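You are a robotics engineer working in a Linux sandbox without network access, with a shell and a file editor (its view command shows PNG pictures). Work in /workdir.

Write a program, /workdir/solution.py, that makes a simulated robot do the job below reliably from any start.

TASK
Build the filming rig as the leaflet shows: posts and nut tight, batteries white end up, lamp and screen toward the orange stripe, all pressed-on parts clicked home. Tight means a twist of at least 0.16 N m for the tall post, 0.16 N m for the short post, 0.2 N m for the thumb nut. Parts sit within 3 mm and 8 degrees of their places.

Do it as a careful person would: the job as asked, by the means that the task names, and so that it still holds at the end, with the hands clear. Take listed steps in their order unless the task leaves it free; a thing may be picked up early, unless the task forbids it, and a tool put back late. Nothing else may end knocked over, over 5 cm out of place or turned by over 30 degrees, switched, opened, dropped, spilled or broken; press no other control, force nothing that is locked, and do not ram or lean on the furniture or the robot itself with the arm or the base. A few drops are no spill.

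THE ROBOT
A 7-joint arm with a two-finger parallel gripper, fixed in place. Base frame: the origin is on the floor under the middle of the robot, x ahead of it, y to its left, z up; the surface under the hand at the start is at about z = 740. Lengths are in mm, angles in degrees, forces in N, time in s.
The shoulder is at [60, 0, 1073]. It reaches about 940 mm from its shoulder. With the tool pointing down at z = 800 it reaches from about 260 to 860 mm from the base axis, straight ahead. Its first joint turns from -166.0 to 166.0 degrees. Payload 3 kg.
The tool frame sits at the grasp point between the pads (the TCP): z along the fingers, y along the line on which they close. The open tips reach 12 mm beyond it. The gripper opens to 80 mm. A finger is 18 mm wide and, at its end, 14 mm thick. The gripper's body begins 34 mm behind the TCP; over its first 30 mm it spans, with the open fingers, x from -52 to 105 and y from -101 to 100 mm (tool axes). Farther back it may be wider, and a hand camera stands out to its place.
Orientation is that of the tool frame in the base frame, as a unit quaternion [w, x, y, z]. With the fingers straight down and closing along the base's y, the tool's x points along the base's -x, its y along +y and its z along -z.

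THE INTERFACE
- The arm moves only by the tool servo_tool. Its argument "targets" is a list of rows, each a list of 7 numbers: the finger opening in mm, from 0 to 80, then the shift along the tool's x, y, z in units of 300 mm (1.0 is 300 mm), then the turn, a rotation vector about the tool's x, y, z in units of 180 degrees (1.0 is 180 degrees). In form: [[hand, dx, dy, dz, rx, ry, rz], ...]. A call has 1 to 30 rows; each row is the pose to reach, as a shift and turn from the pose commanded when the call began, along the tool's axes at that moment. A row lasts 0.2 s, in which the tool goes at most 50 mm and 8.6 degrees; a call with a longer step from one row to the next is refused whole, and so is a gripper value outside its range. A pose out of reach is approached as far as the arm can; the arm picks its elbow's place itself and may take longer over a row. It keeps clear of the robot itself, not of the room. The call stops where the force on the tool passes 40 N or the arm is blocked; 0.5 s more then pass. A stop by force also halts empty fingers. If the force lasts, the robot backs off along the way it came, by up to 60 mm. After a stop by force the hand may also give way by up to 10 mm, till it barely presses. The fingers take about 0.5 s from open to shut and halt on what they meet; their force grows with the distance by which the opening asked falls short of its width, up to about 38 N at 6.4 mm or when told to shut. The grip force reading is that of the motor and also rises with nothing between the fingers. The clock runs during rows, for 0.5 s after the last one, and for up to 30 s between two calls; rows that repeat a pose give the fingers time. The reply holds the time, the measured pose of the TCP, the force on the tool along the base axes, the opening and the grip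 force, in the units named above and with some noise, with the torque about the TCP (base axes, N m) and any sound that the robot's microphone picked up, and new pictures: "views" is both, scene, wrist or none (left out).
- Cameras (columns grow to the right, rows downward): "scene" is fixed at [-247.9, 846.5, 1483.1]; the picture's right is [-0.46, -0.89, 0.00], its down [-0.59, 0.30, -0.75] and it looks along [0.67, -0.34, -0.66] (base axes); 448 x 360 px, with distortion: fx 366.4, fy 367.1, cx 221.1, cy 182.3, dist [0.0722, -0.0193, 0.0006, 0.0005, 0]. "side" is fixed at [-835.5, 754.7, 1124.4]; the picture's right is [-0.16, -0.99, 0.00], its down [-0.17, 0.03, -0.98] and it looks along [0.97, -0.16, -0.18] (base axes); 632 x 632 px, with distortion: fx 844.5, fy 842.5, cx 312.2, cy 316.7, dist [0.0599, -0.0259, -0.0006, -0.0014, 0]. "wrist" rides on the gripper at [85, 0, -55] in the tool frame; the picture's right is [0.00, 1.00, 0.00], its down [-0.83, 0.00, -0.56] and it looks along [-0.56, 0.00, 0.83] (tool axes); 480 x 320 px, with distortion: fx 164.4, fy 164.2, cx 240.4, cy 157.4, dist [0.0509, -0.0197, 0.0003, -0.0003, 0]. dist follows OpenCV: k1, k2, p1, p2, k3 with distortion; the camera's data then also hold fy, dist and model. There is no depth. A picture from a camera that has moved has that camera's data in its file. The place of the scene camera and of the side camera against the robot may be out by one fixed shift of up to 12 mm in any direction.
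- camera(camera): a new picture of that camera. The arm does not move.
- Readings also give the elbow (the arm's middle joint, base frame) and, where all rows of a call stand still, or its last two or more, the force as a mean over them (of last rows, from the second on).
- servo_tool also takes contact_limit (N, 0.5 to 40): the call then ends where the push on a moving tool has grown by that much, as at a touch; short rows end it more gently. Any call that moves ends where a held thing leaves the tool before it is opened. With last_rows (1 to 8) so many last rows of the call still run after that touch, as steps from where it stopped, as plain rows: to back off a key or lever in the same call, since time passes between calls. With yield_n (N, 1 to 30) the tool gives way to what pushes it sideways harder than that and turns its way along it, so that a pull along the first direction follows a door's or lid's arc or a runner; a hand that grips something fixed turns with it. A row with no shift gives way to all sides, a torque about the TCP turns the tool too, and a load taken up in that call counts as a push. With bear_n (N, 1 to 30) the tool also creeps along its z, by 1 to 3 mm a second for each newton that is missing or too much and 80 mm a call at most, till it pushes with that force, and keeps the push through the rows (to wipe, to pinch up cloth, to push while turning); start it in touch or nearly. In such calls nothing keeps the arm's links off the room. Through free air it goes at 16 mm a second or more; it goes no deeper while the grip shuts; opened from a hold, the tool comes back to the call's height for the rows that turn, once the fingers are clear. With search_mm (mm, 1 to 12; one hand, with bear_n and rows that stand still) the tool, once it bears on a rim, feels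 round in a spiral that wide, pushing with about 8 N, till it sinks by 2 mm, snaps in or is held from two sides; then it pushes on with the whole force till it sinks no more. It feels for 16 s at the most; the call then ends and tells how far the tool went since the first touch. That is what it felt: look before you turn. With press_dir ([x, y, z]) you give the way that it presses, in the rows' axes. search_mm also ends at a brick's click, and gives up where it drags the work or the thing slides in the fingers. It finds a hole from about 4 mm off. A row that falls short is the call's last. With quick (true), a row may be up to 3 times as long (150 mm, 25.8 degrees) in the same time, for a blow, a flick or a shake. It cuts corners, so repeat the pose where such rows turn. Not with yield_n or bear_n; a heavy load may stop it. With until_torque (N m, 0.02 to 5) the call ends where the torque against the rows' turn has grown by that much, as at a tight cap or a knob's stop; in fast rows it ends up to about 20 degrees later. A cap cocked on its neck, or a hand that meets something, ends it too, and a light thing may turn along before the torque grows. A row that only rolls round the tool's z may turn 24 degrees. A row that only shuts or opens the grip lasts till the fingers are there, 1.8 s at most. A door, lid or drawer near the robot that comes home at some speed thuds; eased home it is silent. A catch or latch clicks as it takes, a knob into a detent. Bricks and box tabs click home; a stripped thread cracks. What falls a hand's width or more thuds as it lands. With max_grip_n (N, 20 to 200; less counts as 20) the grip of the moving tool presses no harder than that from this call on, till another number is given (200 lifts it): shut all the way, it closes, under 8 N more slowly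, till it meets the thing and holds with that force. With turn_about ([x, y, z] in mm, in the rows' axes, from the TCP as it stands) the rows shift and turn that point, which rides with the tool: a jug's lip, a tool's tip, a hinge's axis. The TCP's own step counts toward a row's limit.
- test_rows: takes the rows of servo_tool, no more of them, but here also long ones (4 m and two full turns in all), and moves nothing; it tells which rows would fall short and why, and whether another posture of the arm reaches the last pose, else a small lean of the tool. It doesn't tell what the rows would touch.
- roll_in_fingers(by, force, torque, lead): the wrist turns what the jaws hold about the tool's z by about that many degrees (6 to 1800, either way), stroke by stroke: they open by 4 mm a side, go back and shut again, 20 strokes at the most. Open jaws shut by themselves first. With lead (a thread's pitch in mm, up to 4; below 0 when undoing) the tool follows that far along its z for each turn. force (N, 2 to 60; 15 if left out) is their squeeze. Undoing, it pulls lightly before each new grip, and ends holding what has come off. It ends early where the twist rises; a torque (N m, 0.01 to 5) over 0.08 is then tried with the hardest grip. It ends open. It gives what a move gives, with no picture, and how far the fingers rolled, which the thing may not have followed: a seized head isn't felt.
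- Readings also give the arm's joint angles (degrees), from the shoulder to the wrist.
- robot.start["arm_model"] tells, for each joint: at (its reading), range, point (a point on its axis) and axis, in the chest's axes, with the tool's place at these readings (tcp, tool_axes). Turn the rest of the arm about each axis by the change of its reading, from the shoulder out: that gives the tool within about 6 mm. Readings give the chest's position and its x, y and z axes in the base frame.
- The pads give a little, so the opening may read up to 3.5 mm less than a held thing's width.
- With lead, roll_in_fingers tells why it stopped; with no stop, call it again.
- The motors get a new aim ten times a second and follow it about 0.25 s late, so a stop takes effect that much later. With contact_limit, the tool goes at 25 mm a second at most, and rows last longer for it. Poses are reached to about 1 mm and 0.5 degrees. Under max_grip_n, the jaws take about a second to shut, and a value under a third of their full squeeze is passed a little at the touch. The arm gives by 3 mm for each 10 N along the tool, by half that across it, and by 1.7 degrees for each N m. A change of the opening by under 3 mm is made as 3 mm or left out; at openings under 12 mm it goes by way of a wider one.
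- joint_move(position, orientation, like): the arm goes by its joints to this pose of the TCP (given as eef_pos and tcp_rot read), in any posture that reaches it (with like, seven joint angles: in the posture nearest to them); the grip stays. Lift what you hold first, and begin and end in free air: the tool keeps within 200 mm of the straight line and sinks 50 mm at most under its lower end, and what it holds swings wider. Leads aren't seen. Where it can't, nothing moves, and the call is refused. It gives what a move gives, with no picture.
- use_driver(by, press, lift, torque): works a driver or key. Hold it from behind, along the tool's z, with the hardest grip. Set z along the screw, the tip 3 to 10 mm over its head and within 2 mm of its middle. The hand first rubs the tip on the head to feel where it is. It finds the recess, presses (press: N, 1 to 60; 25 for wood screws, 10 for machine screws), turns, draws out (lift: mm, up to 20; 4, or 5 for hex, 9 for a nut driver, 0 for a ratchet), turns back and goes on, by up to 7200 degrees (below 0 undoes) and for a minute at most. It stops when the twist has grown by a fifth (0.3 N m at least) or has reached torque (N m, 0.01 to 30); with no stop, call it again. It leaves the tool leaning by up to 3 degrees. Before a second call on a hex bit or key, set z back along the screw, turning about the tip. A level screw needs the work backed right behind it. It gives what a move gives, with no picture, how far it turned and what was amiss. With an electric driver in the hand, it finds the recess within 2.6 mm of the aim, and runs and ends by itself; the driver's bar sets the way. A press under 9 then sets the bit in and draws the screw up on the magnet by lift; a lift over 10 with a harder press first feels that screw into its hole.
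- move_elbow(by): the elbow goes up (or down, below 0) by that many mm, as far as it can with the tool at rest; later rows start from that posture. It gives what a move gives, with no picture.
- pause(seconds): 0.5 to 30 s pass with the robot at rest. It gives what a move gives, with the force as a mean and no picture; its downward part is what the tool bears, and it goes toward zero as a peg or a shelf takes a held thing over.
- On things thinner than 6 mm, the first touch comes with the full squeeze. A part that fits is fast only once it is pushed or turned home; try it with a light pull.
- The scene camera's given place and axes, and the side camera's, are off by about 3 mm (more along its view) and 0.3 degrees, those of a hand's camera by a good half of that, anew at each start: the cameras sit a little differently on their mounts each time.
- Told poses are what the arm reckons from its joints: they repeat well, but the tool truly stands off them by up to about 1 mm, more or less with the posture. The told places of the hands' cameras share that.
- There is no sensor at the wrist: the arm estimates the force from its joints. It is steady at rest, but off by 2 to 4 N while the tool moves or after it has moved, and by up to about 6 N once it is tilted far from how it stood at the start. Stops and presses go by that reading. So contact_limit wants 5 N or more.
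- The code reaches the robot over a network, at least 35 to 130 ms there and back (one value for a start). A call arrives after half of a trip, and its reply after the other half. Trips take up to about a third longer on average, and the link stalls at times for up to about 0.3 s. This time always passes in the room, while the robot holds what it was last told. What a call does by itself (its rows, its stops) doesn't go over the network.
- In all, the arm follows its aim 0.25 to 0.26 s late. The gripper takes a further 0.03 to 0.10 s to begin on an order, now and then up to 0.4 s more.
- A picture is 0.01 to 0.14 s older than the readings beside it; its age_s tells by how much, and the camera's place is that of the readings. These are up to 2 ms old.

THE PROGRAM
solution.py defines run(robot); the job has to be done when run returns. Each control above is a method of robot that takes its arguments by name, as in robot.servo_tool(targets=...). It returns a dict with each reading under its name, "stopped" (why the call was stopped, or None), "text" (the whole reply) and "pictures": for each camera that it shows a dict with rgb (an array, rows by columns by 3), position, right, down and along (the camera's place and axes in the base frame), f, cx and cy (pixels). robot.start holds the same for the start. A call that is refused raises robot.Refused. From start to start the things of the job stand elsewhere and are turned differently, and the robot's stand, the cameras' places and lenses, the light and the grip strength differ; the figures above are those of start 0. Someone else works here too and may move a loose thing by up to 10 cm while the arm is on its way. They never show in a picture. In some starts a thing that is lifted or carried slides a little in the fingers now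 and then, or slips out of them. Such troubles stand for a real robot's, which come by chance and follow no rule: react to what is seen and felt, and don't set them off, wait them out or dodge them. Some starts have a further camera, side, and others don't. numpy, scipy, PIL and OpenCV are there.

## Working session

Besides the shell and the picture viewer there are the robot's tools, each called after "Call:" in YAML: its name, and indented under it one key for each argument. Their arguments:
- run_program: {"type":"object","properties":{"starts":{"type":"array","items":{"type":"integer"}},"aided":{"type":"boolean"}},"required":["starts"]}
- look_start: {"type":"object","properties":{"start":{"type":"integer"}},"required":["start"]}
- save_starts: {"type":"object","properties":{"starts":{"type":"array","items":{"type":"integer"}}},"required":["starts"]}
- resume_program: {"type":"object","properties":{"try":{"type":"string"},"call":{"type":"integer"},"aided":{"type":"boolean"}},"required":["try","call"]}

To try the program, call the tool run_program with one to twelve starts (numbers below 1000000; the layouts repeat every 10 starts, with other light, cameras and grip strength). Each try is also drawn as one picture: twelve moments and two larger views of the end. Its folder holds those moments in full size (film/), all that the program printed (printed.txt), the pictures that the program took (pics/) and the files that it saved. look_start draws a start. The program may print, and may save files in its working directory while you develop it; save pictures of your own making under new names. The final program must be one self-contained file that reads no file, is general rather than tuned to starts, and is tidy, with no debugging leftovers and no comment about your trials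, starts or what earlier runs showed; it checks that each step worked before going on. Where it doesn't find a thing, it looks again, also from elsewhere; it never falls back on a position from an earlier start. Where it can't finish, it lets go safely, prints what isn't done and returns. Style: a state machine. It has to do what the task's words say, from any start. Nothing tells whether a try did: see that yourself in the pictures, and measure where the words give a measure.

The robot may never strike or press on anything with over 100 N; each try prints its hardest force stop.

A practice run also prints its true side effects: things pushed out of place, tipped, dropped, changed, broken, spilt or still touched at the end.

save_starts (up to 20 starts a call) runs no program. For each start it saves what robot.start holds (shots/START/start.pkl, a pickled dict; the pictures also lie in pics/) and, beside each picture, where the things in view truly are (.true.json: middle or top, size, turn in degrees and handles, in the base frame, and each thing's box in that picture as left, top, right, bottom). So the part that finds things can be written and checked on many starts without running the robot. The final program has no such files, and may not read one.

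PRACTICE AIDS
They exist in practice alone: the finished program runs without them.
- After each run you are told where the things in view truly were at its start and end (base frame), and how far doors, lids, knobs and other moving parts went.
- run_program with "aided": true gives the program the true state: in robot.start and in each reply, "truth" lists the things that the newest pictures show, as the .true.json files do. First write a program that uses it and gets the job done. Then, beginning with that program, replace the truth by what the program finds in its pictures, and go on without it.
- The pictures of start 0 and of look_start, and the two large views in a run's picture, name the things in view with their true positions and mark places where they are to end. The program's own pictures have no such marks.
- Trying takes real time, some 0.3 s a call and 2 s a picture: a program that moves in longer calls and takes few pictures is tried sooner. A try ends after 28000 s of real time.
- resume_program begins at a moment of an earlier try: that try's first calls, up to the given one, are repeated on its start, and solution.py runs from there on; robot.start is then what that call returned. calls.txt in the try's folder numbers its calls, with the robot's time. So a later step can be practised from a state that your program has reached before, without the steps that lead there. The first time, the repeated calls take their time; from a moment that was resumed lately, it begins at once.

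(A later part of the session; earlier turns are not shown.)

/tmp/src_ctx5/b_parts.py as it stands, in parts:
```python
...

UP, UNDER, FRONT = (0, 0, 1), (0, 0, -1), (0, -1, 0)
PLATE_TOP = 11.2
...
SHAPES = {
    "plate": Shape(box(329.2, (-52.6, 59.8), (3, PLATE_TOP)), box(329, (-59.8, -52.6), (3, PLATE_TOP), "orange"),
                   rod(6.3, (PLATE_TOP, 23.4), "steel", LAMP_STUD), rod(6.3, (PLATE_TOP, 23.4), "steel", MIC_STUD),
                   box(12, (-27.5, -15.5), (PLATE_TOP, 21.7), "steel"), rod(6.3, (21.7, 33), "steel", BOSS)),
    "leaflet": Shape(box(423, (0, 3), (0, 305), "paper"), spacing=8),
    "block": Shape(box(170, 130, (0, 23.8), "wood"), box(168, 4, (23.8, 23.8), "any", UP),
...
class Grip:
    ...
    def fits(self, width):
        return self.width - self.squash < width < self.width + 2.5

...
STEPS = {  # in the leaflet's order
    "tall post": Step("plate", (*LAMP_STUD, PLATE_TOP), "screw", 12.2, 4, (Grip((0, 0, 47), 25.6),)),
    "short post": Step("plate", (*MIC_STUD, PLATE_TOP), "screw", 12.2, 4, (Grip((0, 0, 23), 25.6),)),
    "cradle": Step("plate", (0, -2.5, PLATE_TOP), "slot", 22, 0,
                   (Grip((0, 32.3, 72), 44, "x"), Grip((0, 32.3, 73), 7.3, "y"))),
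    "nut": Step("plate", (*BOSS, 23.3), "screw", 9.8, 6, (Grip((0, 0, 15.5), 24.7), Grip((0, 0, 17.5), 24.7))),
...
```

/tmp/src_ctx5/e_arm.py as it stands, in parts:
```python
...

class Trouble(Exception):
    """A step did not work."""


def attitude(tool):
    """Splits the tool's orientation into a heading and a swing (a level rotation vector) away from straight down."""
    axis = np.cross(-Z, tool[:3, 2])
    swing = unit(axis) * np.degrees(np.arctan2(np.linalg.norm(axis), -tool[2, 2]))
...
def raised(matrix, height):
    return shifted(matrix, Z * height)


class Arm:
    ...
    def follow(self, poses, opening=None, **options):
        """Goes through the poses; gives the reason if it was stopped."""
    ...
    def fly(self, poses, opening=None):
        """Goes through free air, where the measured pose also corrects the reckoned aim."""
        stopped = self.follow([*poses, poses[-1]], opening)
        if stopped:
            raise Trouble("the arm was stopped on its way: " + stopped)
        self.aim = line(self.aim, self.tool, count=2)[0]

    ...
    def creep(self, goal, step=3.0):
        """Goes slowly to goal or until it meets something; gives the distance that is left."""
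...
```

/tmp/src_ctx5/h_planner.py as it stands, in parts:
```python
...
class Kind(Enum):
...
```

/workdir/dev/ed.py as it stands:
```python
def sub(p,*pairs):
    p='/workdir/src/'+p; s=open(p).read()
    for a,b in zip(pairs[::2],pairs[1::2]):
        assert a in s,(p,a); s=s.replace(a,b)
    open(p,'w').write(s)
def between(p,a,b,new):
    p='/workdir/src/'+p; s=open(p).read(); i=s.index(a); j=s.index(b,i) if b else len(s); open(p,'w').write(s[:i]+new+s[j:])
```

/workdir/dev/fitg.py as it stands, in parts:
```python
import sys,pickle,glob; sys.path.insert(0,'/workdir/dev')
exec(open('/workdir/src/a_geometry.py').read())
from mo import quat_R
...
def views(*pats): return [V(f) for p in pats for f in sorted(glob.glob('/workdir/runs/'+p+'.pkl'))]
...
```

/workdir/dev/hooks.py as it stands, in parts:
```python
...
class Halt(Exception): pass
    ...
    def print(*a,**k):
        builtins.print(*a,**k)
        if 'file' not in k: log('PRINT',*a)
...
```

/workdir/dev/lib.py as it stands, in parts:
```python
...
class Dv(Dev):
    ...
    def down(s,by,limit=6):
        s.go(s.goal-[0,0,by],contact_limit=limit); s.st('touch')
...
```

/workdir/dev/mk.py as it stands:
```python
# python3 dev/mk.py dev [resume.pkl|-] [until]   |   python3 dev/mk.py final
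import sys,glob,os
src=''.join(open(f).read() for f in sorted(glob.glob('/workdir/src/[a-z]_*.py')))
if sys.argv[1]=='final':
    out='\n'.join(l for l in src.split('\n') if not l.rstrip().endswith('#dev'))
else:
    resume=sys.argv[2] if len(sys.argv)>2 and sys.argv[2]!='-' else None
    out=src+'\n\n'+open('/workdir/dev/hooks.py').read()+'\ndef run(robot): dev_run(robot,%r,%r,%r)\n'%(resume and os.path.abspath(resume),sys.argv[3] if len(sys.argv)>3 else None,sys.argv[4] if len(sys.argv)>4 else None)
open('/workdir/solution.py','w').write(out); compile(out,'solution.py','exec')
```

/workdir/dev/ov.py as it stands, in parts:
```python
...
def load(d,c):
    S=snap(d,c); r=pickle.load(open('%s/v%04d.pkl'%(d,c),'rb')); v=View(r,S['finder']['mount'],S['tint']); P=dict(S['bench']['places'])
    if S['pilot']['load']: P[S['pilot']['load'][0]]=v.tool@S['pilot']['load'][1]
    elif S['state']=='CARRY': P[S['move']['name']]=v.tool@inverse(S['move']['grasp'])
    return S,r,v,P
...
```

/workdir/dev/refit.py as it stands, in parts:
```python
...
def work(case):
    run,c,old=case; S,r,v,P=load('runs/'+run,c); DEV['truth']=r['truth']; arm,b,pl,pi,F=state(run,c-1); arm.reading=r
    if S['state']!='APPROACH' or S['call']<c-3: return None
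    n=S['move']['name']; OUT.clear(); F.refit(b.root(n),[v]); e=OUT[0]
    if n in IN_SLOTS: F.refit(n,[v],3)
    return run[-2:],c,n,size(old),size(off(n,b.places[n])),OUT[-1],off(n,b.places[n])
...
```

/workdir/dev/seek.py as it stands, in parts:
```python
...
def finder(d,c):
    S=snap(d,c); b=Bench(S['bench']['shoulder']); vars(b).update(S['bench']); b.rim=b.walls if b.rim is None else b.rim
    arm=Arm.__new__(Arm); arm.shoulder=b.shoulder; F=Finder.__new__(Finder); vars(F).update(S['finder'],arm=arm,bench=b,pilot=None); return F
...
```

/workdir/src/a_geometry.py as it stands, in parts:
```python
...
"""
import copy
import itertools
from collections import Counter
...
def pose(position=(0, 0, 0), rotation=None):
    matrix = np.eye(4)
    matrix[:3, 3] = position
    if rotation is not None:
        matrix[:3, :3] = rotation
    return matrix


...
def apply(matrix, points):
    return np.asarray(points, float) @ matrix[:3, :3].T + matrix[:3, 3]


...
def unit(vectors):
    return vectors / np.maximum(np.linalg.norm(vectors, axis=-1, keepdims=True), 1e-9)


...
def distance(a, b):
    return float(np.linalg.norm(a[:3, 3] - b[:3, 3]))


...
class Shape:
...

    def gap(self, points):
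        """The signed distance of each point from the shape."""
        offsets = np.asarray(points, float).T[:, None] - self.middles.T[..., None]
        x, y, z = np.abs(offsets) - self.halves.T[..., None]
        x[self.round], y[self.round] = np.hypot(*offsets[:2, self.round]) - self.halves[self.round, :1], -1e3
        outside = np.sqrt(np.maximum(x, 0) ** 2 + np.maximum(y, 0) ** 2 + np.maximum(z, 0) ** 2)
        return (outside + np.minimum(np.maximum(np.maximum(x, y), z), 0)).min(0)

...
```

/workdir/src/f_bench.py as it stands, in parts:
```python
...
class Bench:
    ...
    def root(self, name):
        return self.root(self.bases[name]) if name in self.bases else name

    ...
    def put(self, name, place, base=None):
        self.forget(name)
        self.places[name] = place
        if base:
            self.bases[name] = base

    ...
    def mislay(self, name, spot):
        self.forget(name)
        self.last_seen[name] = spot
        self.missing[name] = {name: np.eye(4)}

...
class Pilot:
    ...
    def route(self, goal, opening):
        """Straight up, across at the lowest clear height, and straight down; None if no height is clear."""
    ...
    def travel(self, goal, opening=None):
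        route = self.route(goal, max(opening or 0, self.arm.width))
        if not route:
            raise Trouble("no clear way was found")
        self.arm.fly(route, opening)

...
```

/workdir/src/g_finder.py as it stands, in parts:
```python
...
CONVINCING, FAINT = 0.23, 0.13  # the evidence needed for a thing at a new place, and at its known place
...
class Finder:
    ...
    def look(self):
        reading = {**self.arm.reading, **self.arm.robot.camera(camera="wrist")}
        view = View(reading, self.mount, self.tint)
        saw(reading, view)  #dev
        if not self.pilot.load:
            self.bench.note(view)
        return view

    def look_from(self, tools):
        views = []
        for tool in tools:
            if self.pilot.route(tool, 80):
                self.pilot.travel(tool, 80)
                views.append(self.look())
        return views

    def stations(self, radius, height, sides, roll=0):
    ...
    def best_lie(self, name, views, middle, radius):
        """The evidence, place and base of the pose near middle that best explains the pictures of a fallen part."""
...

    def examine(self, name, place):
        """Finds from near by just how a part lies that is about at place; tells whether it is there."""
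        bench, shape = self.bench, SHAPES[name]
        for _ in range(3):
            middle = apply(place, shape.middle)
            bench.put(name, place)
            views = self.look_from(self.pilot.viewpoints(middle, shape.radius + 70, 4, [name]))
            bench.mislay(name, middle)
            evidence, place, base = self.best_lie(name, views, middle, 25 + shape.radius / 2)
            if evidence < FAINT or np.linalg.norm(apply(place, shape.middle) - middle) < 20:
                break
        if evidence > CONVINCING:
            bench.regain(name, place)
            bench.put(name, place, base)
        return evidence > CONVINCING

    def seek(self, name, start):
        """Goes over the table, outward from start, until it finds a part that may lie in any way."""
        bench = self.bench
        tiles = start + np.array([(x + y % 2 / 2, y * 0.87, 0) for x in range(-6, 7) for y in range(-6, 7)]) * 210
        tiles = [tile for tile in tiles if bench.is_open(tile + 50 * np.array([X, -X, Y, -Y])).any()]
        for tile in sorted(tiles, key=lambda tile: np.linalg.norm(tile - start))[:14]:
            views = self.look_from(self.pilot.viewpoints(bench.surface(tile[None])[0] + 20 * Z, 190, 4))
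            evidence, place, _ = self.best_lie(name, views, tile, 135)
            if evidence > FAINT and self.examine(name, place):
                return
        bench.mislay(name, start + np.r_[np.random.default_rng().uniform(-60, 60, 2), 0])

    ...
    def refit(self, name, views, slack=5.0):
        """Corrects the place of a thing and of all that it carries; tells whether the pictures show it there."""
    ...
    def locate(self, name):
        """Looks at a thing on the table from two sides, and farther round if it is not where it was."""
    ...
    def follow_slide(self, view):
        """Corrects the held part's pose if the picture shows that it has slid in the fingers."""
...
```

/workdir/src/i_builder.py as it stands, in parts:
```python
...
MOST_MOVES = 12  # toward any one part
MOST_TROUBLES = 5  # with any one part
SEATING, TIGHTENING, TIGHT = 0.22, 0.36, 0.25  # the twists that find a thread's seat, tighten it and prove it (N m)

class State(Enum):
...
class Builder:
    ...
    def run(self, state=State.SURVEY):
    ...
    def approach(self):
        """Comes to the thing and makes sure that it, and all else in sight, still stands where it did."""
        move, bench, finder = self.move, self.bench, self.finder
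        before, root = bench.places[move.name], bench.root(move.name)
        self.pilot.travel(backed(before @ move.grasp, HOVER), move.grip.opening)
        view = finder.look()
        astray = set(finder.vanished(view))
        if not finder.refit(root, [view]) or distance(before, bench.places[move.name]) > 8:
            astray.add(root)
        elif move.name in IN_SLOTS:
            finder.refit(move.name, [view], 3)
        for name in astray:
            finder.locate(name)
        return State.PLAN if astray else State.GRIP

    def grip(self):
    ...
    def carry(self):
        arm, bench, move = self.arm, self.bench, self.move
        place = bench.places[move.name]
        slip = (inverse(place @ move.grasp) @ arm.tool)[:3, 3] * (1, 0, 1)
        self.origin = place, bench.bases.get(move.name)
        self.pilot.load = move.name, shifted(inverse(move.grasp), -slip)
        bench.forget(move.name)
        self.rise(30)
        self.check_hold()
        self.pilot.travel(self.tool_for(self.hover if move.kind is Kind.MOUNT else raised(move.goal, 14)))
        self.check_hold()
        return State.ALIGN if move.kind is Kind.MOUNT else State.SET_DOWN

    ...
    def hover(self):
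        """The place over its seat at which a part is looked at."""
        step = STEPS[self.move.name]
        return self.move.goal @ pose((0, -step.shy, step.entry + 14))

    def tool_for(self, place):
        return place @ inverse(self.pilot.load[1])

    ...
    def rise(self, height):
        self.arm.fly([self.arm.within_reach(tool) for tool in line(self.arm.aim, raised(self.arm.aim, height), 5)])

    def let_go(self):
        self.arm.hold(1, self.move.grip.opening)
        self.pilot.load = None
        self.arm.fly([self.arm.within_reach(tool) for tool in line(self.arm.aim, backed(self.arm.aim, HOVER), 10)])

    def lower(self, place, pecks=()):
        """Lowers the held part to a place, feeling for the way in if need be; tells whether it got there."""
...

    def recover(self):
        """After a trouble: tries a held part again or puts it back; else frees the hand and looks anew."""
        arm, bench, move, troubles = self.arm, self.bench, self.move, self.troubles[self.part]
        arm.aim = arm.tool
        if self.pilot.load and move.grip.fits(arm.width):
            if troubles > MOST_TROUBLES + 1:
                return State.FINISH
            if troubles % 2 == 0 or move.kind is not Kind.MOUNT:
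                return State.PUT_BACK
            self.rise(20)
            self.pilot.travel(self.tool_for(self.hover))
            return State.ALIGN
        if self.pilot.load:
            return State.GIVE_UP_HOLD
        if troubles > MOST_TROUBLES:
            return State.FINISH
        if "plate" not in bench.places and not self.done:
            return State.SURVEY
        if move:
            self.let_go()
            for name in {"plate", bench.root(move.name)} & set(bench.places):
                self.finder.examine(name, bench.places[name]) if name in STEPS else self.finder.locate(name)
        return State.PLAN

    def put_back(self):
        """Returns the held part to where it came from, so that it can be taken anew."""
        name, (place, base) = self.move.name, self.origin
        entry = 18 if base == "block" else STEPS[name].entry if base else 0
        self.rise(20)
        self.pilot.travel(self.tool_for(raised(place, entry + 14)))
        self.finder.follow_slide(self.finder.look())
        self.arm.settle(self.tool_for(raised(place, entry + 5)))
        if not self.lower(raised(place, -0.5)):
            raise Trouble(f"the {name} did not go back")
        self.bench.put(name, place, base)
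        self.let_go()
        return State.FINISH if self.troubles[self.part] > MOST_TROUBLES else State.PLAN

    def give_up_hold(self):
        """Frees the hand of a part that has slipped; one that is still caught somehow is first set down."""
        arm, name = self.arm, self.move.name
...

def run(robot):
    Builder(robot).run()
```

```bash
cd /workdir; cp -r src /tmp/src_ctx6; cat > /tmp/e1.py <<'EOF'
exec(open('/workdir/dev/ed.py').read())
sub('i_builder.py',
"""        if not finder.refit(root, [view]) or distance(before, bench.places[move.name]) > 8:
            astray.add(root)
""","""        if not finder.refit(root, [view]) or SHAPES[move.name].travel(before, bench.places[move.name]) > 10:
            astray.add(root)
""",
"step.entry + 14))","step.entry + SAG))",
"else raised(move.goal, 14)))","else raised(move.goal, SAG)))",
"MOST_TROUBLES = 5  # with any one part\n","MOST_TROUBLES = 6  # with any one part\nSAG = 20  # the room under a carried part, in case it has slid down in the fingers\n",
)
between('i_builder.py','    def recover(self):','def run(robot):','''    def recover(self):
        """After a trouble: tries a held part again or puts it back; else frees the hand and looks anew."""
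        arm, bench, move, troubles = self.arm, self.bench, self.move, self.troubles[self.part]
        arm.aim = arm.tool
        if troubles > MOST_TROUBLES + 2 * bool(self.pilot.load):
            return State.FINISH
        if self.pilot.load and not move.grip.fits(arm.width):
            return State.GIVE_UP_HOLD
        if self.pilot.load and (troubles % 2 == 0 or troubles > MOST_TROUBLES or move.kind is not Kind.MOUNT):
            return State.PUT_BACK
        if self.pilot.load:
            self.rise(SAG)
            self.pilot.travel(self.tool_for(self.hover))
            return State.ALIGN
        if "plate" not in bench.places and not self.done:
            return State.SURVEY
        if move:
            self.let_go()
            for name in {"plate", bench.root(move.name)} & set(bench.places):
                if name in STEPS:
                    self.finder.examine(name, bench.places[name])
                else:
                    self.finder.locate(name)
        return State.PLAN

    def put_back(self):
        """Returns the held part to where it came from, so that it can be taken anew."""
        name, (place, base) = self.move.name, self.origin
        entry = 18 if base == "block" else STEPS[name].entry if base else 0
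        self.rise(SAG)
        self.pilot.travel(self.tool_for(raised(place, entry + SAG)))
        self.finder.follow_slide(self.finder.look())
        self.arm.creep(self.tool_for(raised(place, entry + 5 if base else -3)))
        if base:
            self.lower(raised(place, -0.5))
        self.arm.follow([raised(self.arm.tool, 0.5)])
        self.bench.put(name, place, base)
        self.let_go()
        self.finder.locate("plate")
        self.finder.examine(name, place)
        return State.FINISH if self.troubles[self.part] > MOST_TROUBLES else State.PLAN

    def give_up_hold(self):
        """Frees the hand of a part that has slipped; one that is still caught somehow is first set down."""
        arm, name = self.arm, self.move.name
        if arm.width > 2:
            tool = self.tool_for(self.origin[0])
            if np.hypot(*(arm.tool - tool)[:2, 3]) > 5:
                self.pilot.travel(raised(tool, 70))
            arm.creep(tool)
        here = apply(arm.tool @ self.pilot.load[1], SHAPES[name].middle)
        back = self.origin[0][:3, 3] - here
        self.bench.mislay(name, here + unit(back) * min(np.linalg.norm(back) / 2, 60))
        self.let_go()
        self.rise(max(self.bench.table + 140 - arm.aim[2, 3], 1))
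        return State.FINISH if self.troubles[self.part] > MOST_TROUBLES else State.PLAN

    def finish(self):
        """Tells how the job ended, sets down what the hand still holds and takes the hand clear."""
        arm, left = self.arm, [name for name in STEPS if name not in self.done]
        print("Not done: " + ", ".join(left) if left else "The rig is built.")
        if self.pilot.load:
            arm.creep(raised(arm.aim, self.bench.table - arm.aim[2, 3]))
            self.let_go()
        self.rise(max(self.bench.table + 300 - arm.aim[2, 3], 1))
        return State.DONE


''')
sub('a_geometry.py','''    def gap(self, points):''','''    def travel(self, start, goal):
        """The longest way that any corner goes between two places."""
        return np.linalg.norm(apply(goal - start, self.corners), axis=1).max()

    def gap(self, points):''')
sub('e_arm.py','''class Trouble(Exception):
    """A step did not work."""
''','''class Trouble(Exception):
    """A step did not work."""


class OutOfReach(Trouble):
    """The arm could not take a pose."""
''',
'''            raise Trouble("the arm was stopped on its way: " + stopped)''',
'''            raise (OutOfReach if stopped == "out of reach" else Trouble)("the arm was stopped on its way: " + stopped)''')
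sub('g_finder.py','''            if self.pilot.route(tool, 80):
                self.pilot.travel(tool, 80)
                views.append(self.look())
''','''            if self.pilot.route(tool, 80):
                with contextlib.suppress(OutOfReach):
                    self.pilot.travel(tool, 80)
                views.append(self.look())
''',
'''    def examine(self, name, place):
        """Finds from near by just how a part lies that is about at place; tells whether it is there."""
''','''    def examine(self, name, place, earlier=0):
        """Finds from near by just how a part lies that is about at place; tells whether it is there.

        earlier is the evidence that other pictures have given for that place.
        """
''',
'''            evidence, place, base = self.best_lie(name, views, middle, 25 + shape.radius / 2)
''','''            evidence, place, base = self.best_lie(name, views, middle, 25 + shape.radius / 2)
            if evidence > FAINT and np.linalg.norm(apply(place, shape.middle) - middle) < 5:
                evidence = max(evidence, (evidence + earlier) / 2)
''',
"self.examine(name, place):","self.examine(name, place, evidence):")
sub('a_geometry.py','import copy\n','import contextlib\nimport copy\n')
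sub('b_parts.py','UP, UNDER, FRONT = (0, 0, 1), (0, 0, -1), (0, -1, 0)','UP, FRONT = (0, 0, 1), (0, -1, 0)')
EOF
python3 /tmp/e1.py; grep -h "mount" runs/03[3-9]_start*/log.txt | awk '{print $NF}' | tr '\n' ' '; grep -h "refit plate" runs/039_start6[0-9]/log.txt | grep -o "ERR([^)]*)" | awk '{print $3}' | uniq | tr '\n' ' '
```

```text
740.13 740.57 739.64 740.14 740.40 740.74 740.76 740.80 740.21 740.39 740.39 740.66 739.57 740.33 739.81 740.47 740.05 740.76 740.07 740.18 740.47 740.76 739.06 739.47 740.80 741.52 740.35 739.05 739.65 740.15 740.79 739.91 740.63 740.82 740.72 740.52 741.40 740.65 740.63 740.24 740.84 738.88 740.00 739.44 740.51 740.71 740.60 739.74 740.45 741.02 741.74 741.04 741.19 740.22 740.40 739.41 739.95 1.8 1.0 1.6 1.5 2.7 -3.3 2.7 2.2 1.4 1.0 
```

```bash
cd /workdir; cat > /tmp/e2.py <<'EOF'
exec(open('/workdir/dev/ed.py').read())
sub('i_builder.py','''            arm.creep(raised(arm.aim, self.bench.table - arm.aim[2, 3]))
            self.let_go()
''','''            arm.creep(raised(arm.aim, self.bench.table - arm.aim[2, 3]))
        if self.move:
            self.let_go()
''')
EOF
python3 /tmp/e2.py; grep -E "LOST|SLID" runs/0[23][0-9]_start*/log.txt | cut -c6-130 | head -50; python3 dev/mk.py dev; python3 -c "
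import ast;ast.parse(open('/workdir/solution.py').read())"
```

```text
030_start1/log.txt:#62 SLID tall post ERR(1.3 4.7 -0.4)
030_start7/log.txt:#46 SLID tall post ERR(1.3 0.5 0.5 t0/3)
030_start7/log.txt:#102 SLID short post ERR(1.4 -0.8 -1.6 t0/3)
030_start7/log.txt:#369 SLID left battery ERR(1.5 0.6 -0.3 t1/3)
030_start7/log.txt:#439 SLID cover ERR(3.0 -0.4 -2.1 y-0.1 t0/4)
032_start7/log.txt:#489 SLID microphone ERR(-1.5 -0.6 -0.3 t0/5)
033_start31/log.txt:#67 SLID tall post ERR(-1.2 -2.9 0.6 t0/3)
033_start33/log.txt:#54 SLID tall post ERR(-0.4 0.3 1.4 t0/3)
034_start40/log.txt:#54 LOST tall post 11.0 [309. 761. 818.] None
034_start43/log.txt:#99 SLID short post ERR(0.3 0.8 -0.4 t1/3)
034_start43/log.txt:#392 SLID filter ERR(-0.5 1.1 -2.0 y0.4 t7/4)
034_start45/log.txt:#213 SLID short post ERR(1.4 2.1 0.2 t0/3)
034_start46/log.txt:#449 SLID filter ERR(0.8 0.4 4.7 y0.3 t6/2)
034_start46/log.txt:#500 SLID cover ERR(-1.5 -1.6 1.7 y0.1)
037_start48/log.txt:#160 SLID short post ERR(2.7 0.8 0.1 t0/3)
038_start50/log.txt:#88 SLID tall post ERR(0.1 2.5 5.0 t89/84)
038_start52/log.txt:#667 SLID right battery ERR(-2.0 -1.4 -1.2 t0/4)
038_start52/log.txt:#771 SLID filter ERR(1.5 0.5 4.9 y0.2 t1/3)
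038_start52/log.txt:#827 SLID filter ERR(1.1 0.7 4.3 y0.3 t3/1)
038_start52/log.txt:#846 SLID filter ERR(1.5 0.7 0.5 y-0.4 t4/3)
038_start54/log.txt:#57 SLID cover ERR(0.9 1.4 1.8 y-0.2 t1/8)
038_start59/log.txt:#428 SLID right battery ERR(-0.3 -1.0 5.0 t1/2)
038_start59/log.txt:#524 SLID filter ERR(0.1 0.9 4.2 y0.5 t1/5)
039_start60/log.txt:#53 SLID tall post ERR(-0.1 -1.1 1.7)
039_start61/log.txt:#459 SLID filter ERR(0.7 1.5 3.2 y-0.6 t3/2)
039_start63/log.txt:#411 SLID filter ERR(-0.2 0.5 -0.9 y0.3 t0/2)
039_start63/log.txt:#719 SLID clamp ERR(1.0 0.3 0.4 y0.1)
039_start64/log.txt:#55 SLID cover ERR(-0.4 -0.2 1.7 y2.5 t0/2)
039_start69/log.txt:#462 SLID filter ERR(0.4 1.1 3.6 y-0.4 t4/1)
```

Call:
run_program:
  starts: [70,71,72,73,74,75,76,77,78]
  aided: true

```text
start 70: the program ran to its end; ended at 1415 s after 564 calls; force stops 0; side effects: none; picture: runs/040_start70/film.png
truly, at the start (base frame, mm): rig plate middle [494.0, 590.0, 757.0], turned -41.0 degrees; phone cradle middle [188.0, 840.0, 788.0], turned -18.0 degrees; smartphone middle [778.0, 441.0, 781.0], turned -46.0 degrees; microphone middle [746.0, 340.0, 795.0], turned -46.0 degrees; lamp filter middle [744.0, 407.0, 790.0], turned -46.0 degrees; battery middle [670.0, 419.0, 770.0], turned -46.0 degrees; battery middle [704.0, 383.0, 770.0], turned -46.0 degrees; tall post middle [308.0, 758.0, 776.0], turned 128.0 degrees; short post middle [467.0, 385.0, 764.0], turned 115.0 degrees; thumb nut middle [343.0, 506.0, 749.0], turned 169.0 degrees; video lamp middle [348.0, 834.0, 777.0], turned -63.0 degrees; battery cover middle [249.0, 557.0, 749.0], turned -57.0 degrees; top clamp middle [423.0, 461.0, 751.0], turned -35.0 degrees; microphone holder middle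 [566.0, 308.0, 762.0], turned -35.0 degrees; windscreen middle [698.0, 268.0, 762.0], turned -76.0 degrees
truly, at the end (base frame, mm): rig plate middle [494.0, 589.0, 757.0], turned -41.0 degrees; phone cradle middle [493.0, 586.0, 799.0], turned -41.0 degrees; smartphone middle [508.0, 604.0, 798.0], turned -41.0 degrees; microphone middle [603.0, 508.0, 855.0], turned -9.0 degrees; lamp filter middle [385.0, 669.0, 861.0], turned -41.0 degrees; battery middle [390.0, 698.0, 873.0], turned -14.0 degrees; battery middle [414.0, 677.0, 873.0], turned 49.0 degrees; tall post middle [399.0, 685.0, 788.0], turned 120.0 degrees; short post middle [603.0, 508.0, 775.0], turned 122.0 degrees; thumb nut middle [480.0, 572.0, 772.0], turned -73.0 degrees; video lamp middle [397.0, 682.0, 849.0], turned -41.0 degrees; battery cover middle [402.0, 688.0, 896.0], turned -40.0 degrees; top clamp middle [510.0, 607.0, 838.0], turned -40.0 degrees; microphone holder middle [603.0, 508.0, 809.0], turned -17.0 degrees; windscreen middle [603.0, 508.0, 899.0], turned -55.0 degrees; parts block middle [732.0, 416.0, 752.0], turned -40.0 degrees
The rig is built.

start 71: the program ran to its end; ended at 1344 s after 474 calls; force stops 0; side effects: none; picture: runs/040_start71/film.png
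truly, at the start (base frame, mm): rig plate middle [515.0, 620.0, 757.0], turned -61.0 degrees; phone cradle middle [151.0, 801.0, 788.0], turned -86.0 degrees; smartphone middle [813.0, 439.0, 781.0], turned -51.0 degrees; microphone middle [772.0, 342.0, 795.0], turned -51.0 degrees; lamp filter middle [775.0, 409.0, 790.0], turned -51.0 degrees; battery middle [703.0, 427.0, 770.0], turned -51.0 degrees; battery middle [734.0, 388.0, 770.0], turned -51.0 degrees; tall post middle [252.0, 750.0, 776.0], turned 121.0 degrees; short post middle [422.0, 368.0, 764.0], turned 156.0 degrees; thumb nut middle [331.0, 487.0, 749.0], turned 156.0 degrees; video lamp middle [378.0, 834.0, 777.0], turned -52.0 degrees; battery cover middle [201.0, 653.0, 749.0], turned -44.0 degrees; top clamp middle [431.0, 498.0, 751.0], turned -63.0 degrees; microphone holder middle [605.0, 401.0, 762.0], turned -29.0 degrees; windscreen middle [710.0, 293.0, 762.0], turned -10.0 degrees
truly, at the end (base frame, mm): rig plate middle [505.0, 587.0, 757.0], turned -51.0 degrees; phone cradle middle [503.0, 585.0, 799.0], turned -51.0 degrees; smartphone middle [772.0, 360.0, 781.0], turned -18.0 degrees; microphone middle [791.0, 256.0, 795.0], turned -18.0 degrees; lamp filter middle [409.0, 683.0, 861.0], turned -51.0 degrees; battery middle [420.0, 712.0, 873.0], turned 25.0 degrees; battery middle [441.0, 687.0, 873.0], turned 6.0 degrees; tall post middle [427.0, 697.0, 788.0], turned 103.0 degrees; short post middle [599.0, 489.0, 775.0], turned 148.0 degrees; thumb nut middle [488.0, 573.0, 772.0], turned -91.0 degrees; video lamp middle [424.0, 695.0, 849.0], turned -51.0 degrees; battery cover middle [201.0, 653.0, 749.0], turned -44.0 degrees; top clamp middle [431.0, 498.0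, 751.0], turned -63.0 degrees; microphone holder middle [599.0, 489.0, 809.0], turned -21.0 degrees; windscreen middle [633.0, 348.0, 762.0], turned -4.0 degrees; leaflet middle [645.0, 794.0, 873.0], turned -45.0 degrees
filter, grip: the fingers met something on their way to the filter
filter, grip: the fingers met something on their way to the filter
cover, plan: no way to go on was found
cover, plan: no way to go on was found
cover, plan: no way to go on was found
cover, plan: no way to go on was found
cover, plan: no way to go on was found
cover, plan: no way to go on was found
cover, plan: no way to go on was found
Not done: cover, phone, microphone, windscreen, clamp

start 72: the program ran to its end; ended at 1611 s after 608 calls; force stops 0; side effects: none; picture: runs/040_start72/film.png
truly, at the start (base frame, mm): rig plate middle [473.0, 589.0, 757.0], turned -43.0 degrees; phone cradle middle [172.0, 745.0, 788.0], turned -71.0 degrees; smartphone middle [743.0, 474.0, 781.0], turned -42.0 degrees; microphone middle [717.0, 372.0, 795.0], turned -42.0 degrees; lamp filter middle [710.0, 438.0, 790.0], turned -42.0 degrees; battery middle [636.0, 446.0, 770.0], turned -42.0 degrees; battery middle [673.0, 412.0, 770.0], turned -42.0 degrees; tall post middle [452.0, 772.0, 776.0], turned 120.0 degrees; short post middle [563.0, 322.0, 764.0], turned 105.0 degrees; thumb nut middle [323.0, 544.0, 749.0], turned 131.0 degrees; video lamp middle [353.0, 820.0, 777.0], turned -59.0 degrees; battery cover middle [278.0, 792.0, 749.0], turned -25.0 degrees; top clamp middle [412.0, 458.0, 751.0], turned -47.0 degrees; microphone holder middle [632.0, 339.0, 762.0], turned -32.0 degrees; windscreen middle [668.0, 204.0, 762.0], turned -49.0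 degrees
truly, at the end (base frame, mm): rig plate middle [472.0, 589.0, 757.0], turned -43.0 degrees; phone cradle middle [471.0, 588.0, 799.0], turned -42.0 degrees; smartphone middle [487.0, 606.0, 798.0], turned -42.0 degrees; microphone middle [578.0, 506.0, 855.0], turned -28.0 degrees; lamp filter middle [365.0, 673.0, 861.0], turned -43.0 degrees; battery middle [371.0, 703.0, 873.0], turned 48.0 degrees; battery middle [395.0, 680.0, 873.0], turned 47.0 degrees; tall post middle [380.0, 688.0, 788.0], turned 94.0 degrees; short post middle [578.0, 505.0, 775.0], turned 124.0 degrees; thumb nut middle [457.0, 573.0, 772.0], turned -111.0 degrees; video lamp middle [377.0, 686.0, 849.0], turned -43.0 degrees; battery cover middle [383.0, 691.0, 896.0], turned -43.0 degrees; top clamp middle [489.0, 608.0, 838.0], turned -42.0 degrees; microphone holder middle [578.0, 505.0, 809.0], turned -15.0 degrees; windscreen middle [578.0, 506.0, 899.0], turned -17.0 degrees; parts block middle [700.0, 439.0, 752.0], turned -42.0 degrees
The rig is built.

start 73: the program ran to its end; ended at 1459 s after 579 calls; force stops 0; side effects: none; picture: runs/040_start73/film.png
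truly, at the start (base frame, mm): rig plate middle [511.0, 604.0, 757.0], turned -39.0 degrees; phone cradle middle [233.0, 826.0, 788.0], turned -95.0 degrees; smartphone middle [817.0, 451.0, 781.0], turned -53.0 degrees; microphone middle [773.0, 355.0, 795.0], turned -53.0 degrees; lamp filter middle [779.0, 422.0, 790.0], turned -53.0 degrees; battery middle [706.0, 443.0, 770.0], turned -53.0 degrees; battery middle [737.0, 403.0, 770.0], turned -53.0 degrees; tall post middle [291.0, 740.0, 776.0], turned 133.0 degrees; short post middle [510.0, 305.0, 764.0], turned 115.0 degrees; thumb nut middle [322.0, 546.0, 749.0], turned 145.0 degrees; video lamp middle [381.0, 827.0, 777.0], turned -19.0 degrees; battery cover middle [327.0, 615.0, 749.0], turned -52.0 degrees; top clamp middle [387.0, 520.0, 751.0], turned -34.0 degrees; microphone holder middle [540.0, 404.0, 762.0], turned -70.0 degrees; windscreen middle [613.0, 359.0, 762.0], turned -83.0 degrees
truly, at the end (base frame, mm): rig plate middle [511.0, 604.0, 757.0], turned -39.0 degrees; phone cradle middle [510.0, 602.0, 799.0], turned -39.0 degrees; smartphone middle [524.0, 619.0, 798.0], turned -39.0 degrees; microphone middle [622.0, 527.0, 855.0], turned -8.0 degrees; lamp filter middle [398.0, 680.0, 861.0], turned -39.0 degrees; battery middle [402.0, 709.0, 873.0], turned 6.0 degrees; battery middle [427.0, 690.0, 873.0], turned 28.0 degrees; tall post middle [412.0, 696.0, 788.0], turned 129.0 degrees; short post middle [622.0, 527.0, 775.0], turned 125.0 degrees; thumb nut middle [497.0, 587.0, 772.0], turned -93.0 degrees; video lamp middle [410.0, 694.0, 849.0], turned -39.0 degrees; battery cover middle [414.0, 700.0, 896.0], turned -39.0 degrees; top clamp middle [526.0, 623.0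, 838.0], turned -39.0 degrees; microphone holder middle [622.0, 527.0, 809.0], turned -78.0 degrees; windscreen middle [622.0, 527.0, 899.0], turned -33.0 degrees; parts block middle [784.0, 405.0, 752.0], turned -53.0 degrees
The rig is built.

start 74: the program ran to its end; ended at 1563 s after 647 calls; force stops 0; side effects: none; picture: runs/040_start74/film.png
truly, at the start (base frame, mm): rig plate middle [530.0, 577.0, 757.0], turned -40.0 degrees; phone cradle middle [183.0, 769.0, 788.0], turned -78.0 degrees; smartphone middle [788.0, 418.0, 781.0], turned -56.0 degrees; microphone middle [739.0, 324.0, 795.0], turned -56.0 degrees; lamp filter middle [748.0, 391.0, 790.0], turned -56.0 degrees; battery middle [677.0, 415.0, 770.0], turned -56.0 degrees; battery middle [705.0, 374.0, 770.0], turned -56.0 degrees; tall post middle [426.0, 786.0, 776.0], turned 131.0 degrees; short post middle [477.0, 420.0, 764.0], turned 170.0 degrees; thumb nut middle [332.0, 511.0, 749.0], turned 136.0 degrees; video lamp middle [353.0, 835.0, 777.0], turned -21.0 degrees; battery cover middle [353.0, 725.0, 749.0], turned -39.0 degrees; top clamp middle [431.0, 455.0, 751.0], turned -77.0 degrees; microphone holder middle [482.0, 351.0, 762.0], turned -61.0 degrees; windscreen middle [572.0, 229.0, 762.0], turned -36.0 degrees
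truly, at the end (base frame, mm): rig plate middle [529.0, 577.0, 757.0], turned -40.0 degrees; phone cradle middle [527.0, 575.0, 799.0], turned -39.0 degrees; smartphone middle [542.0, 593.0, 798.0], turned -39.0 degrees; microphone middle [639.0, 499.0, 855.0], turned -40.0 degrees; lamp filter middle [418.0, 654.0, 861.0], turned -40.0 degrees; battery middle [421.0, 685.0, 873.0], turned 50.0 degrees; battery middle [446.0, 663.0, 873.0], turned 44.0 degrees; tall post middle [431.0, 671.0, 788.0], turned 107.0 degrees; short post middle [639.0, 499.0, 775.0], turned -167.0 degrees; thumb nut middle [515.0, 560.0, 772.0], turned -102.0 degrees; video lamp middle [429.0, 668.0, 849.0], turned -40.0 degrees; battery cover middle [434.0, 674.0, 896.0], turned -40.0 degrees; top clamp middle [544.0, 596.0, 838.0], turned -40.0 degrees; microphone holder middle [639.0, 499.0, 809.0], turned -72.0 degrees; windscreen middle [639.0, 499.0, 899.0], turned -30.0 degrees; parts block middle [740.0, 389.0, 752.0], turned -55.0 degrees
clamp, grip: the fingers did not get the clamp
The rig is built.

start 75: the program ran to its end; ended at 1420 s after 577 calls; force stops 0; side effects: none; picture: runs/040_start75/film.png
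truly, at the start (base frame, mm): rig plate middle [508.0, 594.0, 757.0], turned -52.0 degrees; phone cradle middle [193.0, 822.0, 788.0], turned -55.0 degrees; smartphone middle [810.0, 438.0, 781.0], turned -38.0 degrees; microphone middle [792.0, 334.0, 795.0], turned -38.0 degrees; lamp filter middle [780.0, 400.0, 790.0], turned -38.0 degrees; battery middle [705.0, 401.0, 770.0], turned -38.0 degrees; battery middle [745.0, 371.0, 770.0], turned -38.0 degrees; tall post middle [315.0, 687.0, 776.0], turned 123.0 degrees; short post middle [552.0, 375.0, 764.0], turned 145.0 degrees; thumb nut middle [325.0, 550.0, 749.0], turned 155.0 degrees; video lamp middle [355.0, 826.0, 777.0], turned -34.0 degrees; battery cover middle [211.0, 642.0, 749.0], turned -45.0 degrees; top clamp middle [431.0, 485.0, 751.0], turned -46.0 degrees; microphone holder middle [453.0, 328.0, 762.0], turned -34.0 degrees; windscreen middle [641.0, 189.0, 762.0], turned -48.0 degrees
truly, at the end (base frame, mm): rig plate middle [518.0, 570.0, 757.0], turned -51.0 degrees; phone cradle middle [516.0, 568.0, 799.0], turned -51.0 degrees; smartphone middle [534.0, 583.0, 798.0], turned -51.0 degrees; microphone middle [611.0, 472.0, 855.0], turned -19.0 degrees; lamp filter middle [423.0, 668.0, 861.0], turned -51.0 degrees; battery middle [434.0, 696.0, 873.0], turned -6.0 degrees; battery middle [454.0, 671.0, 873.0], turned 39.0 degrees; tall post middle [441.0, 681.0, 788.0], turned 102.0 degrees; short post middle [611.0, 472.0, 775.0], turned 157.0 degrees; thumb nut middle [501.0, 556.0, 772.0], turned -93.0 degrees; video lamp middle [438.0, 679.0, 849.0], turned -51.0 degrees; battery cover middle [444.0, 684.0, 896.0], turned -51.0 degrees; top clamp middle [537.0, 585.0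, 838.0], turned -51.0 degrees; microphone holder middle [611.0, 472.0, 809.0], turned -39.0 degrees; windscreen middle [611.0, 472.0, 899.0], turned -23.0 degrees; parts block middle [762.0, 404.0, 752.0], turned -38.0 degrees
The rig is built.

start 76: the program ran to its end; ended at 1573 s after 662 calls; force stops 0; side effects: none; picture: runs/040_start76/film.png
truly, at the start (base frame, mm): rig plate middle [527.0, 611.0, 757.0], turned -48.0 degrees; phone cradle middle [173.0, 778.0, 788.0], turned -81.0 degrees; smartphone middle [792.0, 434.0, 781.0], turned -33.0 degrees; microphone middle [783.0, 329.0, 795.0], turned -33.0 degrees; lamp filter middle [766.0, 394.0, 790.0], turned -33.0 degrees; battery middle [691.0, 389.0, 770.0], turned -33.0 degrees; battery middle [733.0, 362.0, 770.0], turned -33.0 degrees; tall post middle [263.0, 745.0, 776.0], turned 148.0 degrees; short post middle [606.0, 392.0, 764.0], turned 129.0 degrees; thumb nut middle [313.0, 488.0, 749.0], turned 102.0 degrees; video lamp middle [382.0, 790.0, 777.0], turned -47.0 degrees; battery cover middle [255.0, 552.0, 749.0], turned -43.0 degrees; top clamp middle [342.0, 580.0, 751.0], turned -53.0 degrees; microphone holder middle [581.0, 344.0, 762.0], turned -29.0 degrees; windscreen middle [658.0, 315.0, 762.0], turned -38.0 degrees
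truly, at the end (base frame, mm): rig plate middle [531.0, 586.0, 757.0], turned -43.0 degrees; phone cradle middle [529.0, 584.0, 799.0], turned -43.0 degrees; smartphone middle [545.0, 601.0, 798.0], turned -44.0 degrees; microphone middle [635.0, 500.0, 855.0], turned -13.0 degrees; lamp filter middle [424.0, 670.0, 861.0], turned -43.0 degrees; battery middle [430.0, 699.0, 873.0], turned 1.0 degrees; battery middle [453.0, 678.0, 873.0], turned 43.0 degrees; tall post middle [439.0, 686.0, 788.0], turned -165.0 degrees; short post middle [636.0, 501.0, 775.0], turned 151.0 degrees; thumb nut middle [516.0, 570.0, 772.0], turned 98.0 degrees; video lamp middle [436.0, 683.0, 849.0], turned -43.0 degrees; battery cover middle [442.0, 689.0, 896.0], turned -43.0 degrees; top clamp middle [547.0, 604.0, 838.0], turned -44.0 degrees; microphone holder middle [636.0, 501.0, 809.0], turned -13.0 degrees; windscreen middle [635.0, 500.0, 899.0], turned -22.0 degrees; parts block middle [759.0, 389.0, 752.0], turned -33.0 degrees
nut, carry: the arm was stopped on its way: stopped in row 5: the held thing left the tool; the commanded pose is now the measured one
The rig is built.

start 77: the program crashed; ended at 0 s after 0 calls; force stops 0; side effects: none; picture: runs/040_start77/film.png
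truly, at the start (base frame, mm): rig plate middle [660.0, 150.0, 757.0], turned -90.0 degrees; phone cradle middle [604.0, 525.0, 788.0], turned -86.0 degrees; smartphone middle [805.0, -193.0, 781.0], turned -59.0 degrees; microphone middle [751.0, -284.0, 795.0], turned -59.0 degrees; lamp filter middle [763.0, -218.0, 790.0], turned -59.0 degrees; battery middle [694.0, -190.0, 770.0], turned -59.0 degrees; battery middle [720.0, -233.0, 770.0], turned -59.0 degrees; tall post middle [602.0, 363.0, 776.0], turned 99.0 degrees; short post middle [386.0, 18.0, 764.0], turned 84.0 degrees; thumb nut middle [475.0, 265.0, 749.0], turned 78.0 degrees; video lamp middle [675.0, 384.0, 777.0], turned -106.0 degrees; battery cover middle [497.0, 347.0, 749.0], turned -123.0 degrees; top clamp middle [542.0, 236.0, 751.0], turned -107.0 degrees; microphone holder middle [536.0, -109.0, 762.0], turned -85.0 degrees; windscreen middle [410.0, -151.0, 762.0], turned -70.0 degrees
truly, at the end (base frame, mm): rig plate middle [660.0, 150.0, 757.0], turned -90.0 degrees; phone cradle middle [604.0, 525.0, 788.0], turned -86.0 degrees; smartphone middle [805.0, -193.0, 781.0], turned -59.0 degrees; microphone middle [751.0, -284.0, 795.0], turned -59.0 degrees; lamp filter middle [763.0, -218.0, 790.0], turned -59.0 degrees; battery middle [694.0, -190.0, 770.0], turned -59.0 degrees; battery middle [720.0, -233.0, 770.0], turned -59.0 degrees; tall post middle [602.0, 363.0, 776.0], turned 99.0 degrees; short post middle [386.0, 18.0, 764.0], turned 84.0 degrees; thumb nut middle [475.0, 265.0, 749.0], turned 78.0 degrees; video lamp middle [675.0, 384.0, 777.0], turned -106.0 degrees; battery cover middle [497.0, 347.0, 749.0], turned -123.0 degrees; top clamp middle [542.0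, 236.0, 751.0], turned -107.0 degrees; microphone holder middle [536.0, -109.0, 762.0], turned -85.0 degrees; windscreen middle [410.0, -151.0, 762.0], turned -70.0 degrees
Traceback (most recent call last):
  File "solution.py", line 2203, in run
    def run(robot): dev_run(robot,None,None,None)
                    ~~~~~~~^^^^^^^^^^^^^^^^^^^^^^
  File "solution.py", line 2199, in dev_run
    else: Builder(robot).run()
          ~~~~~~~~~~~~~~~~~~^^
  File "solution.py", line 1811, in run
    state = getattr(self, state.name.lower())()
  File "solution.py", line 1819, in survey
    self.finder.survey()
    ~~~~~~~~~~~~~~~~~~^^
  File "solution.py", line 1251, in survey
    self.arm.fly(self.arm.sweep(self.arm.aim, self.stations(520, 340, (0, -10, 10, -20, 20))[0]))
                                              ~~~~~~~~~~~~~~~~~~~~~~~~~~~~~~~~~~~~~~~~~~~~~~^^^
IndexError: list index out of range

start 78: the program ran to its end; ended at 1522 s after 602 calls; force stops 0; side effects: none; picture: runs/040_start78/film.png
truly, at the start (base frame, mm): rig plate middle [507.0, 581.0, 757.0], turned -39.0 degrees; phone cradle middle [277.0, 845.0, 788.0], turned -39.0 degrees; smartphone middle [792.0, 447.0, 781.0], turned -43.0 degrees; microphone middle [765.0, 345.0, 795.0], turned -43.0 degrees; lamp filter middle [759.0, 412.0, 790.0], turned -43.0 degrees; battery middle [685.0, 420.0, 770.0], turned -43.0 degrees; battery middle [721.0, 386.0, 770.0], turned -43.0 degrees; tall post middle [340.0, 701.0, 776.0], turned 127.0 degrees; short post middle [472.0, 318.0, 764.0], turned 106.0 degrees; thumb nut middle [311.0, 541.0, 749.0], turned 99.0 degrees; video lamp middle [368.0, 794.0, 777.0], turned -49.0 degrees; battery cover middle [269.0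, 594.0, 749.0], turned -56.0 degrees; top clamp middle [471.0, 445.0, 751.0], turned -64.0 degrees; microphone holder middle [592.0, 298.0, 762.0], turned -31.0 degrees; windscreen middle [652.0, 335.0, 762.0], turned -62.0 degrees
truly, at the end (base frame, mm): rig plate middle [506.0, 582.0, 757.0], turned -39.0 degrees; phone cradle middle [505.0, 580.0, 799.0], turned -39.0 degrees; smartphone middle [520.0, 597.0, 798.0], turned -39.0 degrees; microphone middle [617.0, 504.0, 855.0], turned -40.0 degrees; lamp filter middle [394.0, 658.0, 861.0], turned -40.0 degrees; battery middle [398.0, 689.0, 873.0], turned 51.0 degrees; battery middle [423.0, 668.0, 873.0], turned 51.0 degrees; tall post middle [408.0, 675.0, 788.0], turned 119.0 degrees; short post middle [617.0, 504.0, 775.0], turned 99.0 degrees; thumb nut middle [492.0, 565.0, 772.0], turned -152.0 degrees; video lamp middle [405.0, 672.0, 849.0], turned -40.0 degrees; battery cover middle [410.0, 678.0, 896.0], turned -40.0 degrees; top clamp middle [522.0, 600.0, 838.0], turned -39.0 degrees; microphone holder middle [617.0, 504.0, 809.0], turned -26.0 degrees; windscreen middle [616.0, 504.0, 899.0], turned -60.0 degrees; parts block middle [749.0, 411.0, 752.0], turned -43.0 degrees
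The rig is built.
```

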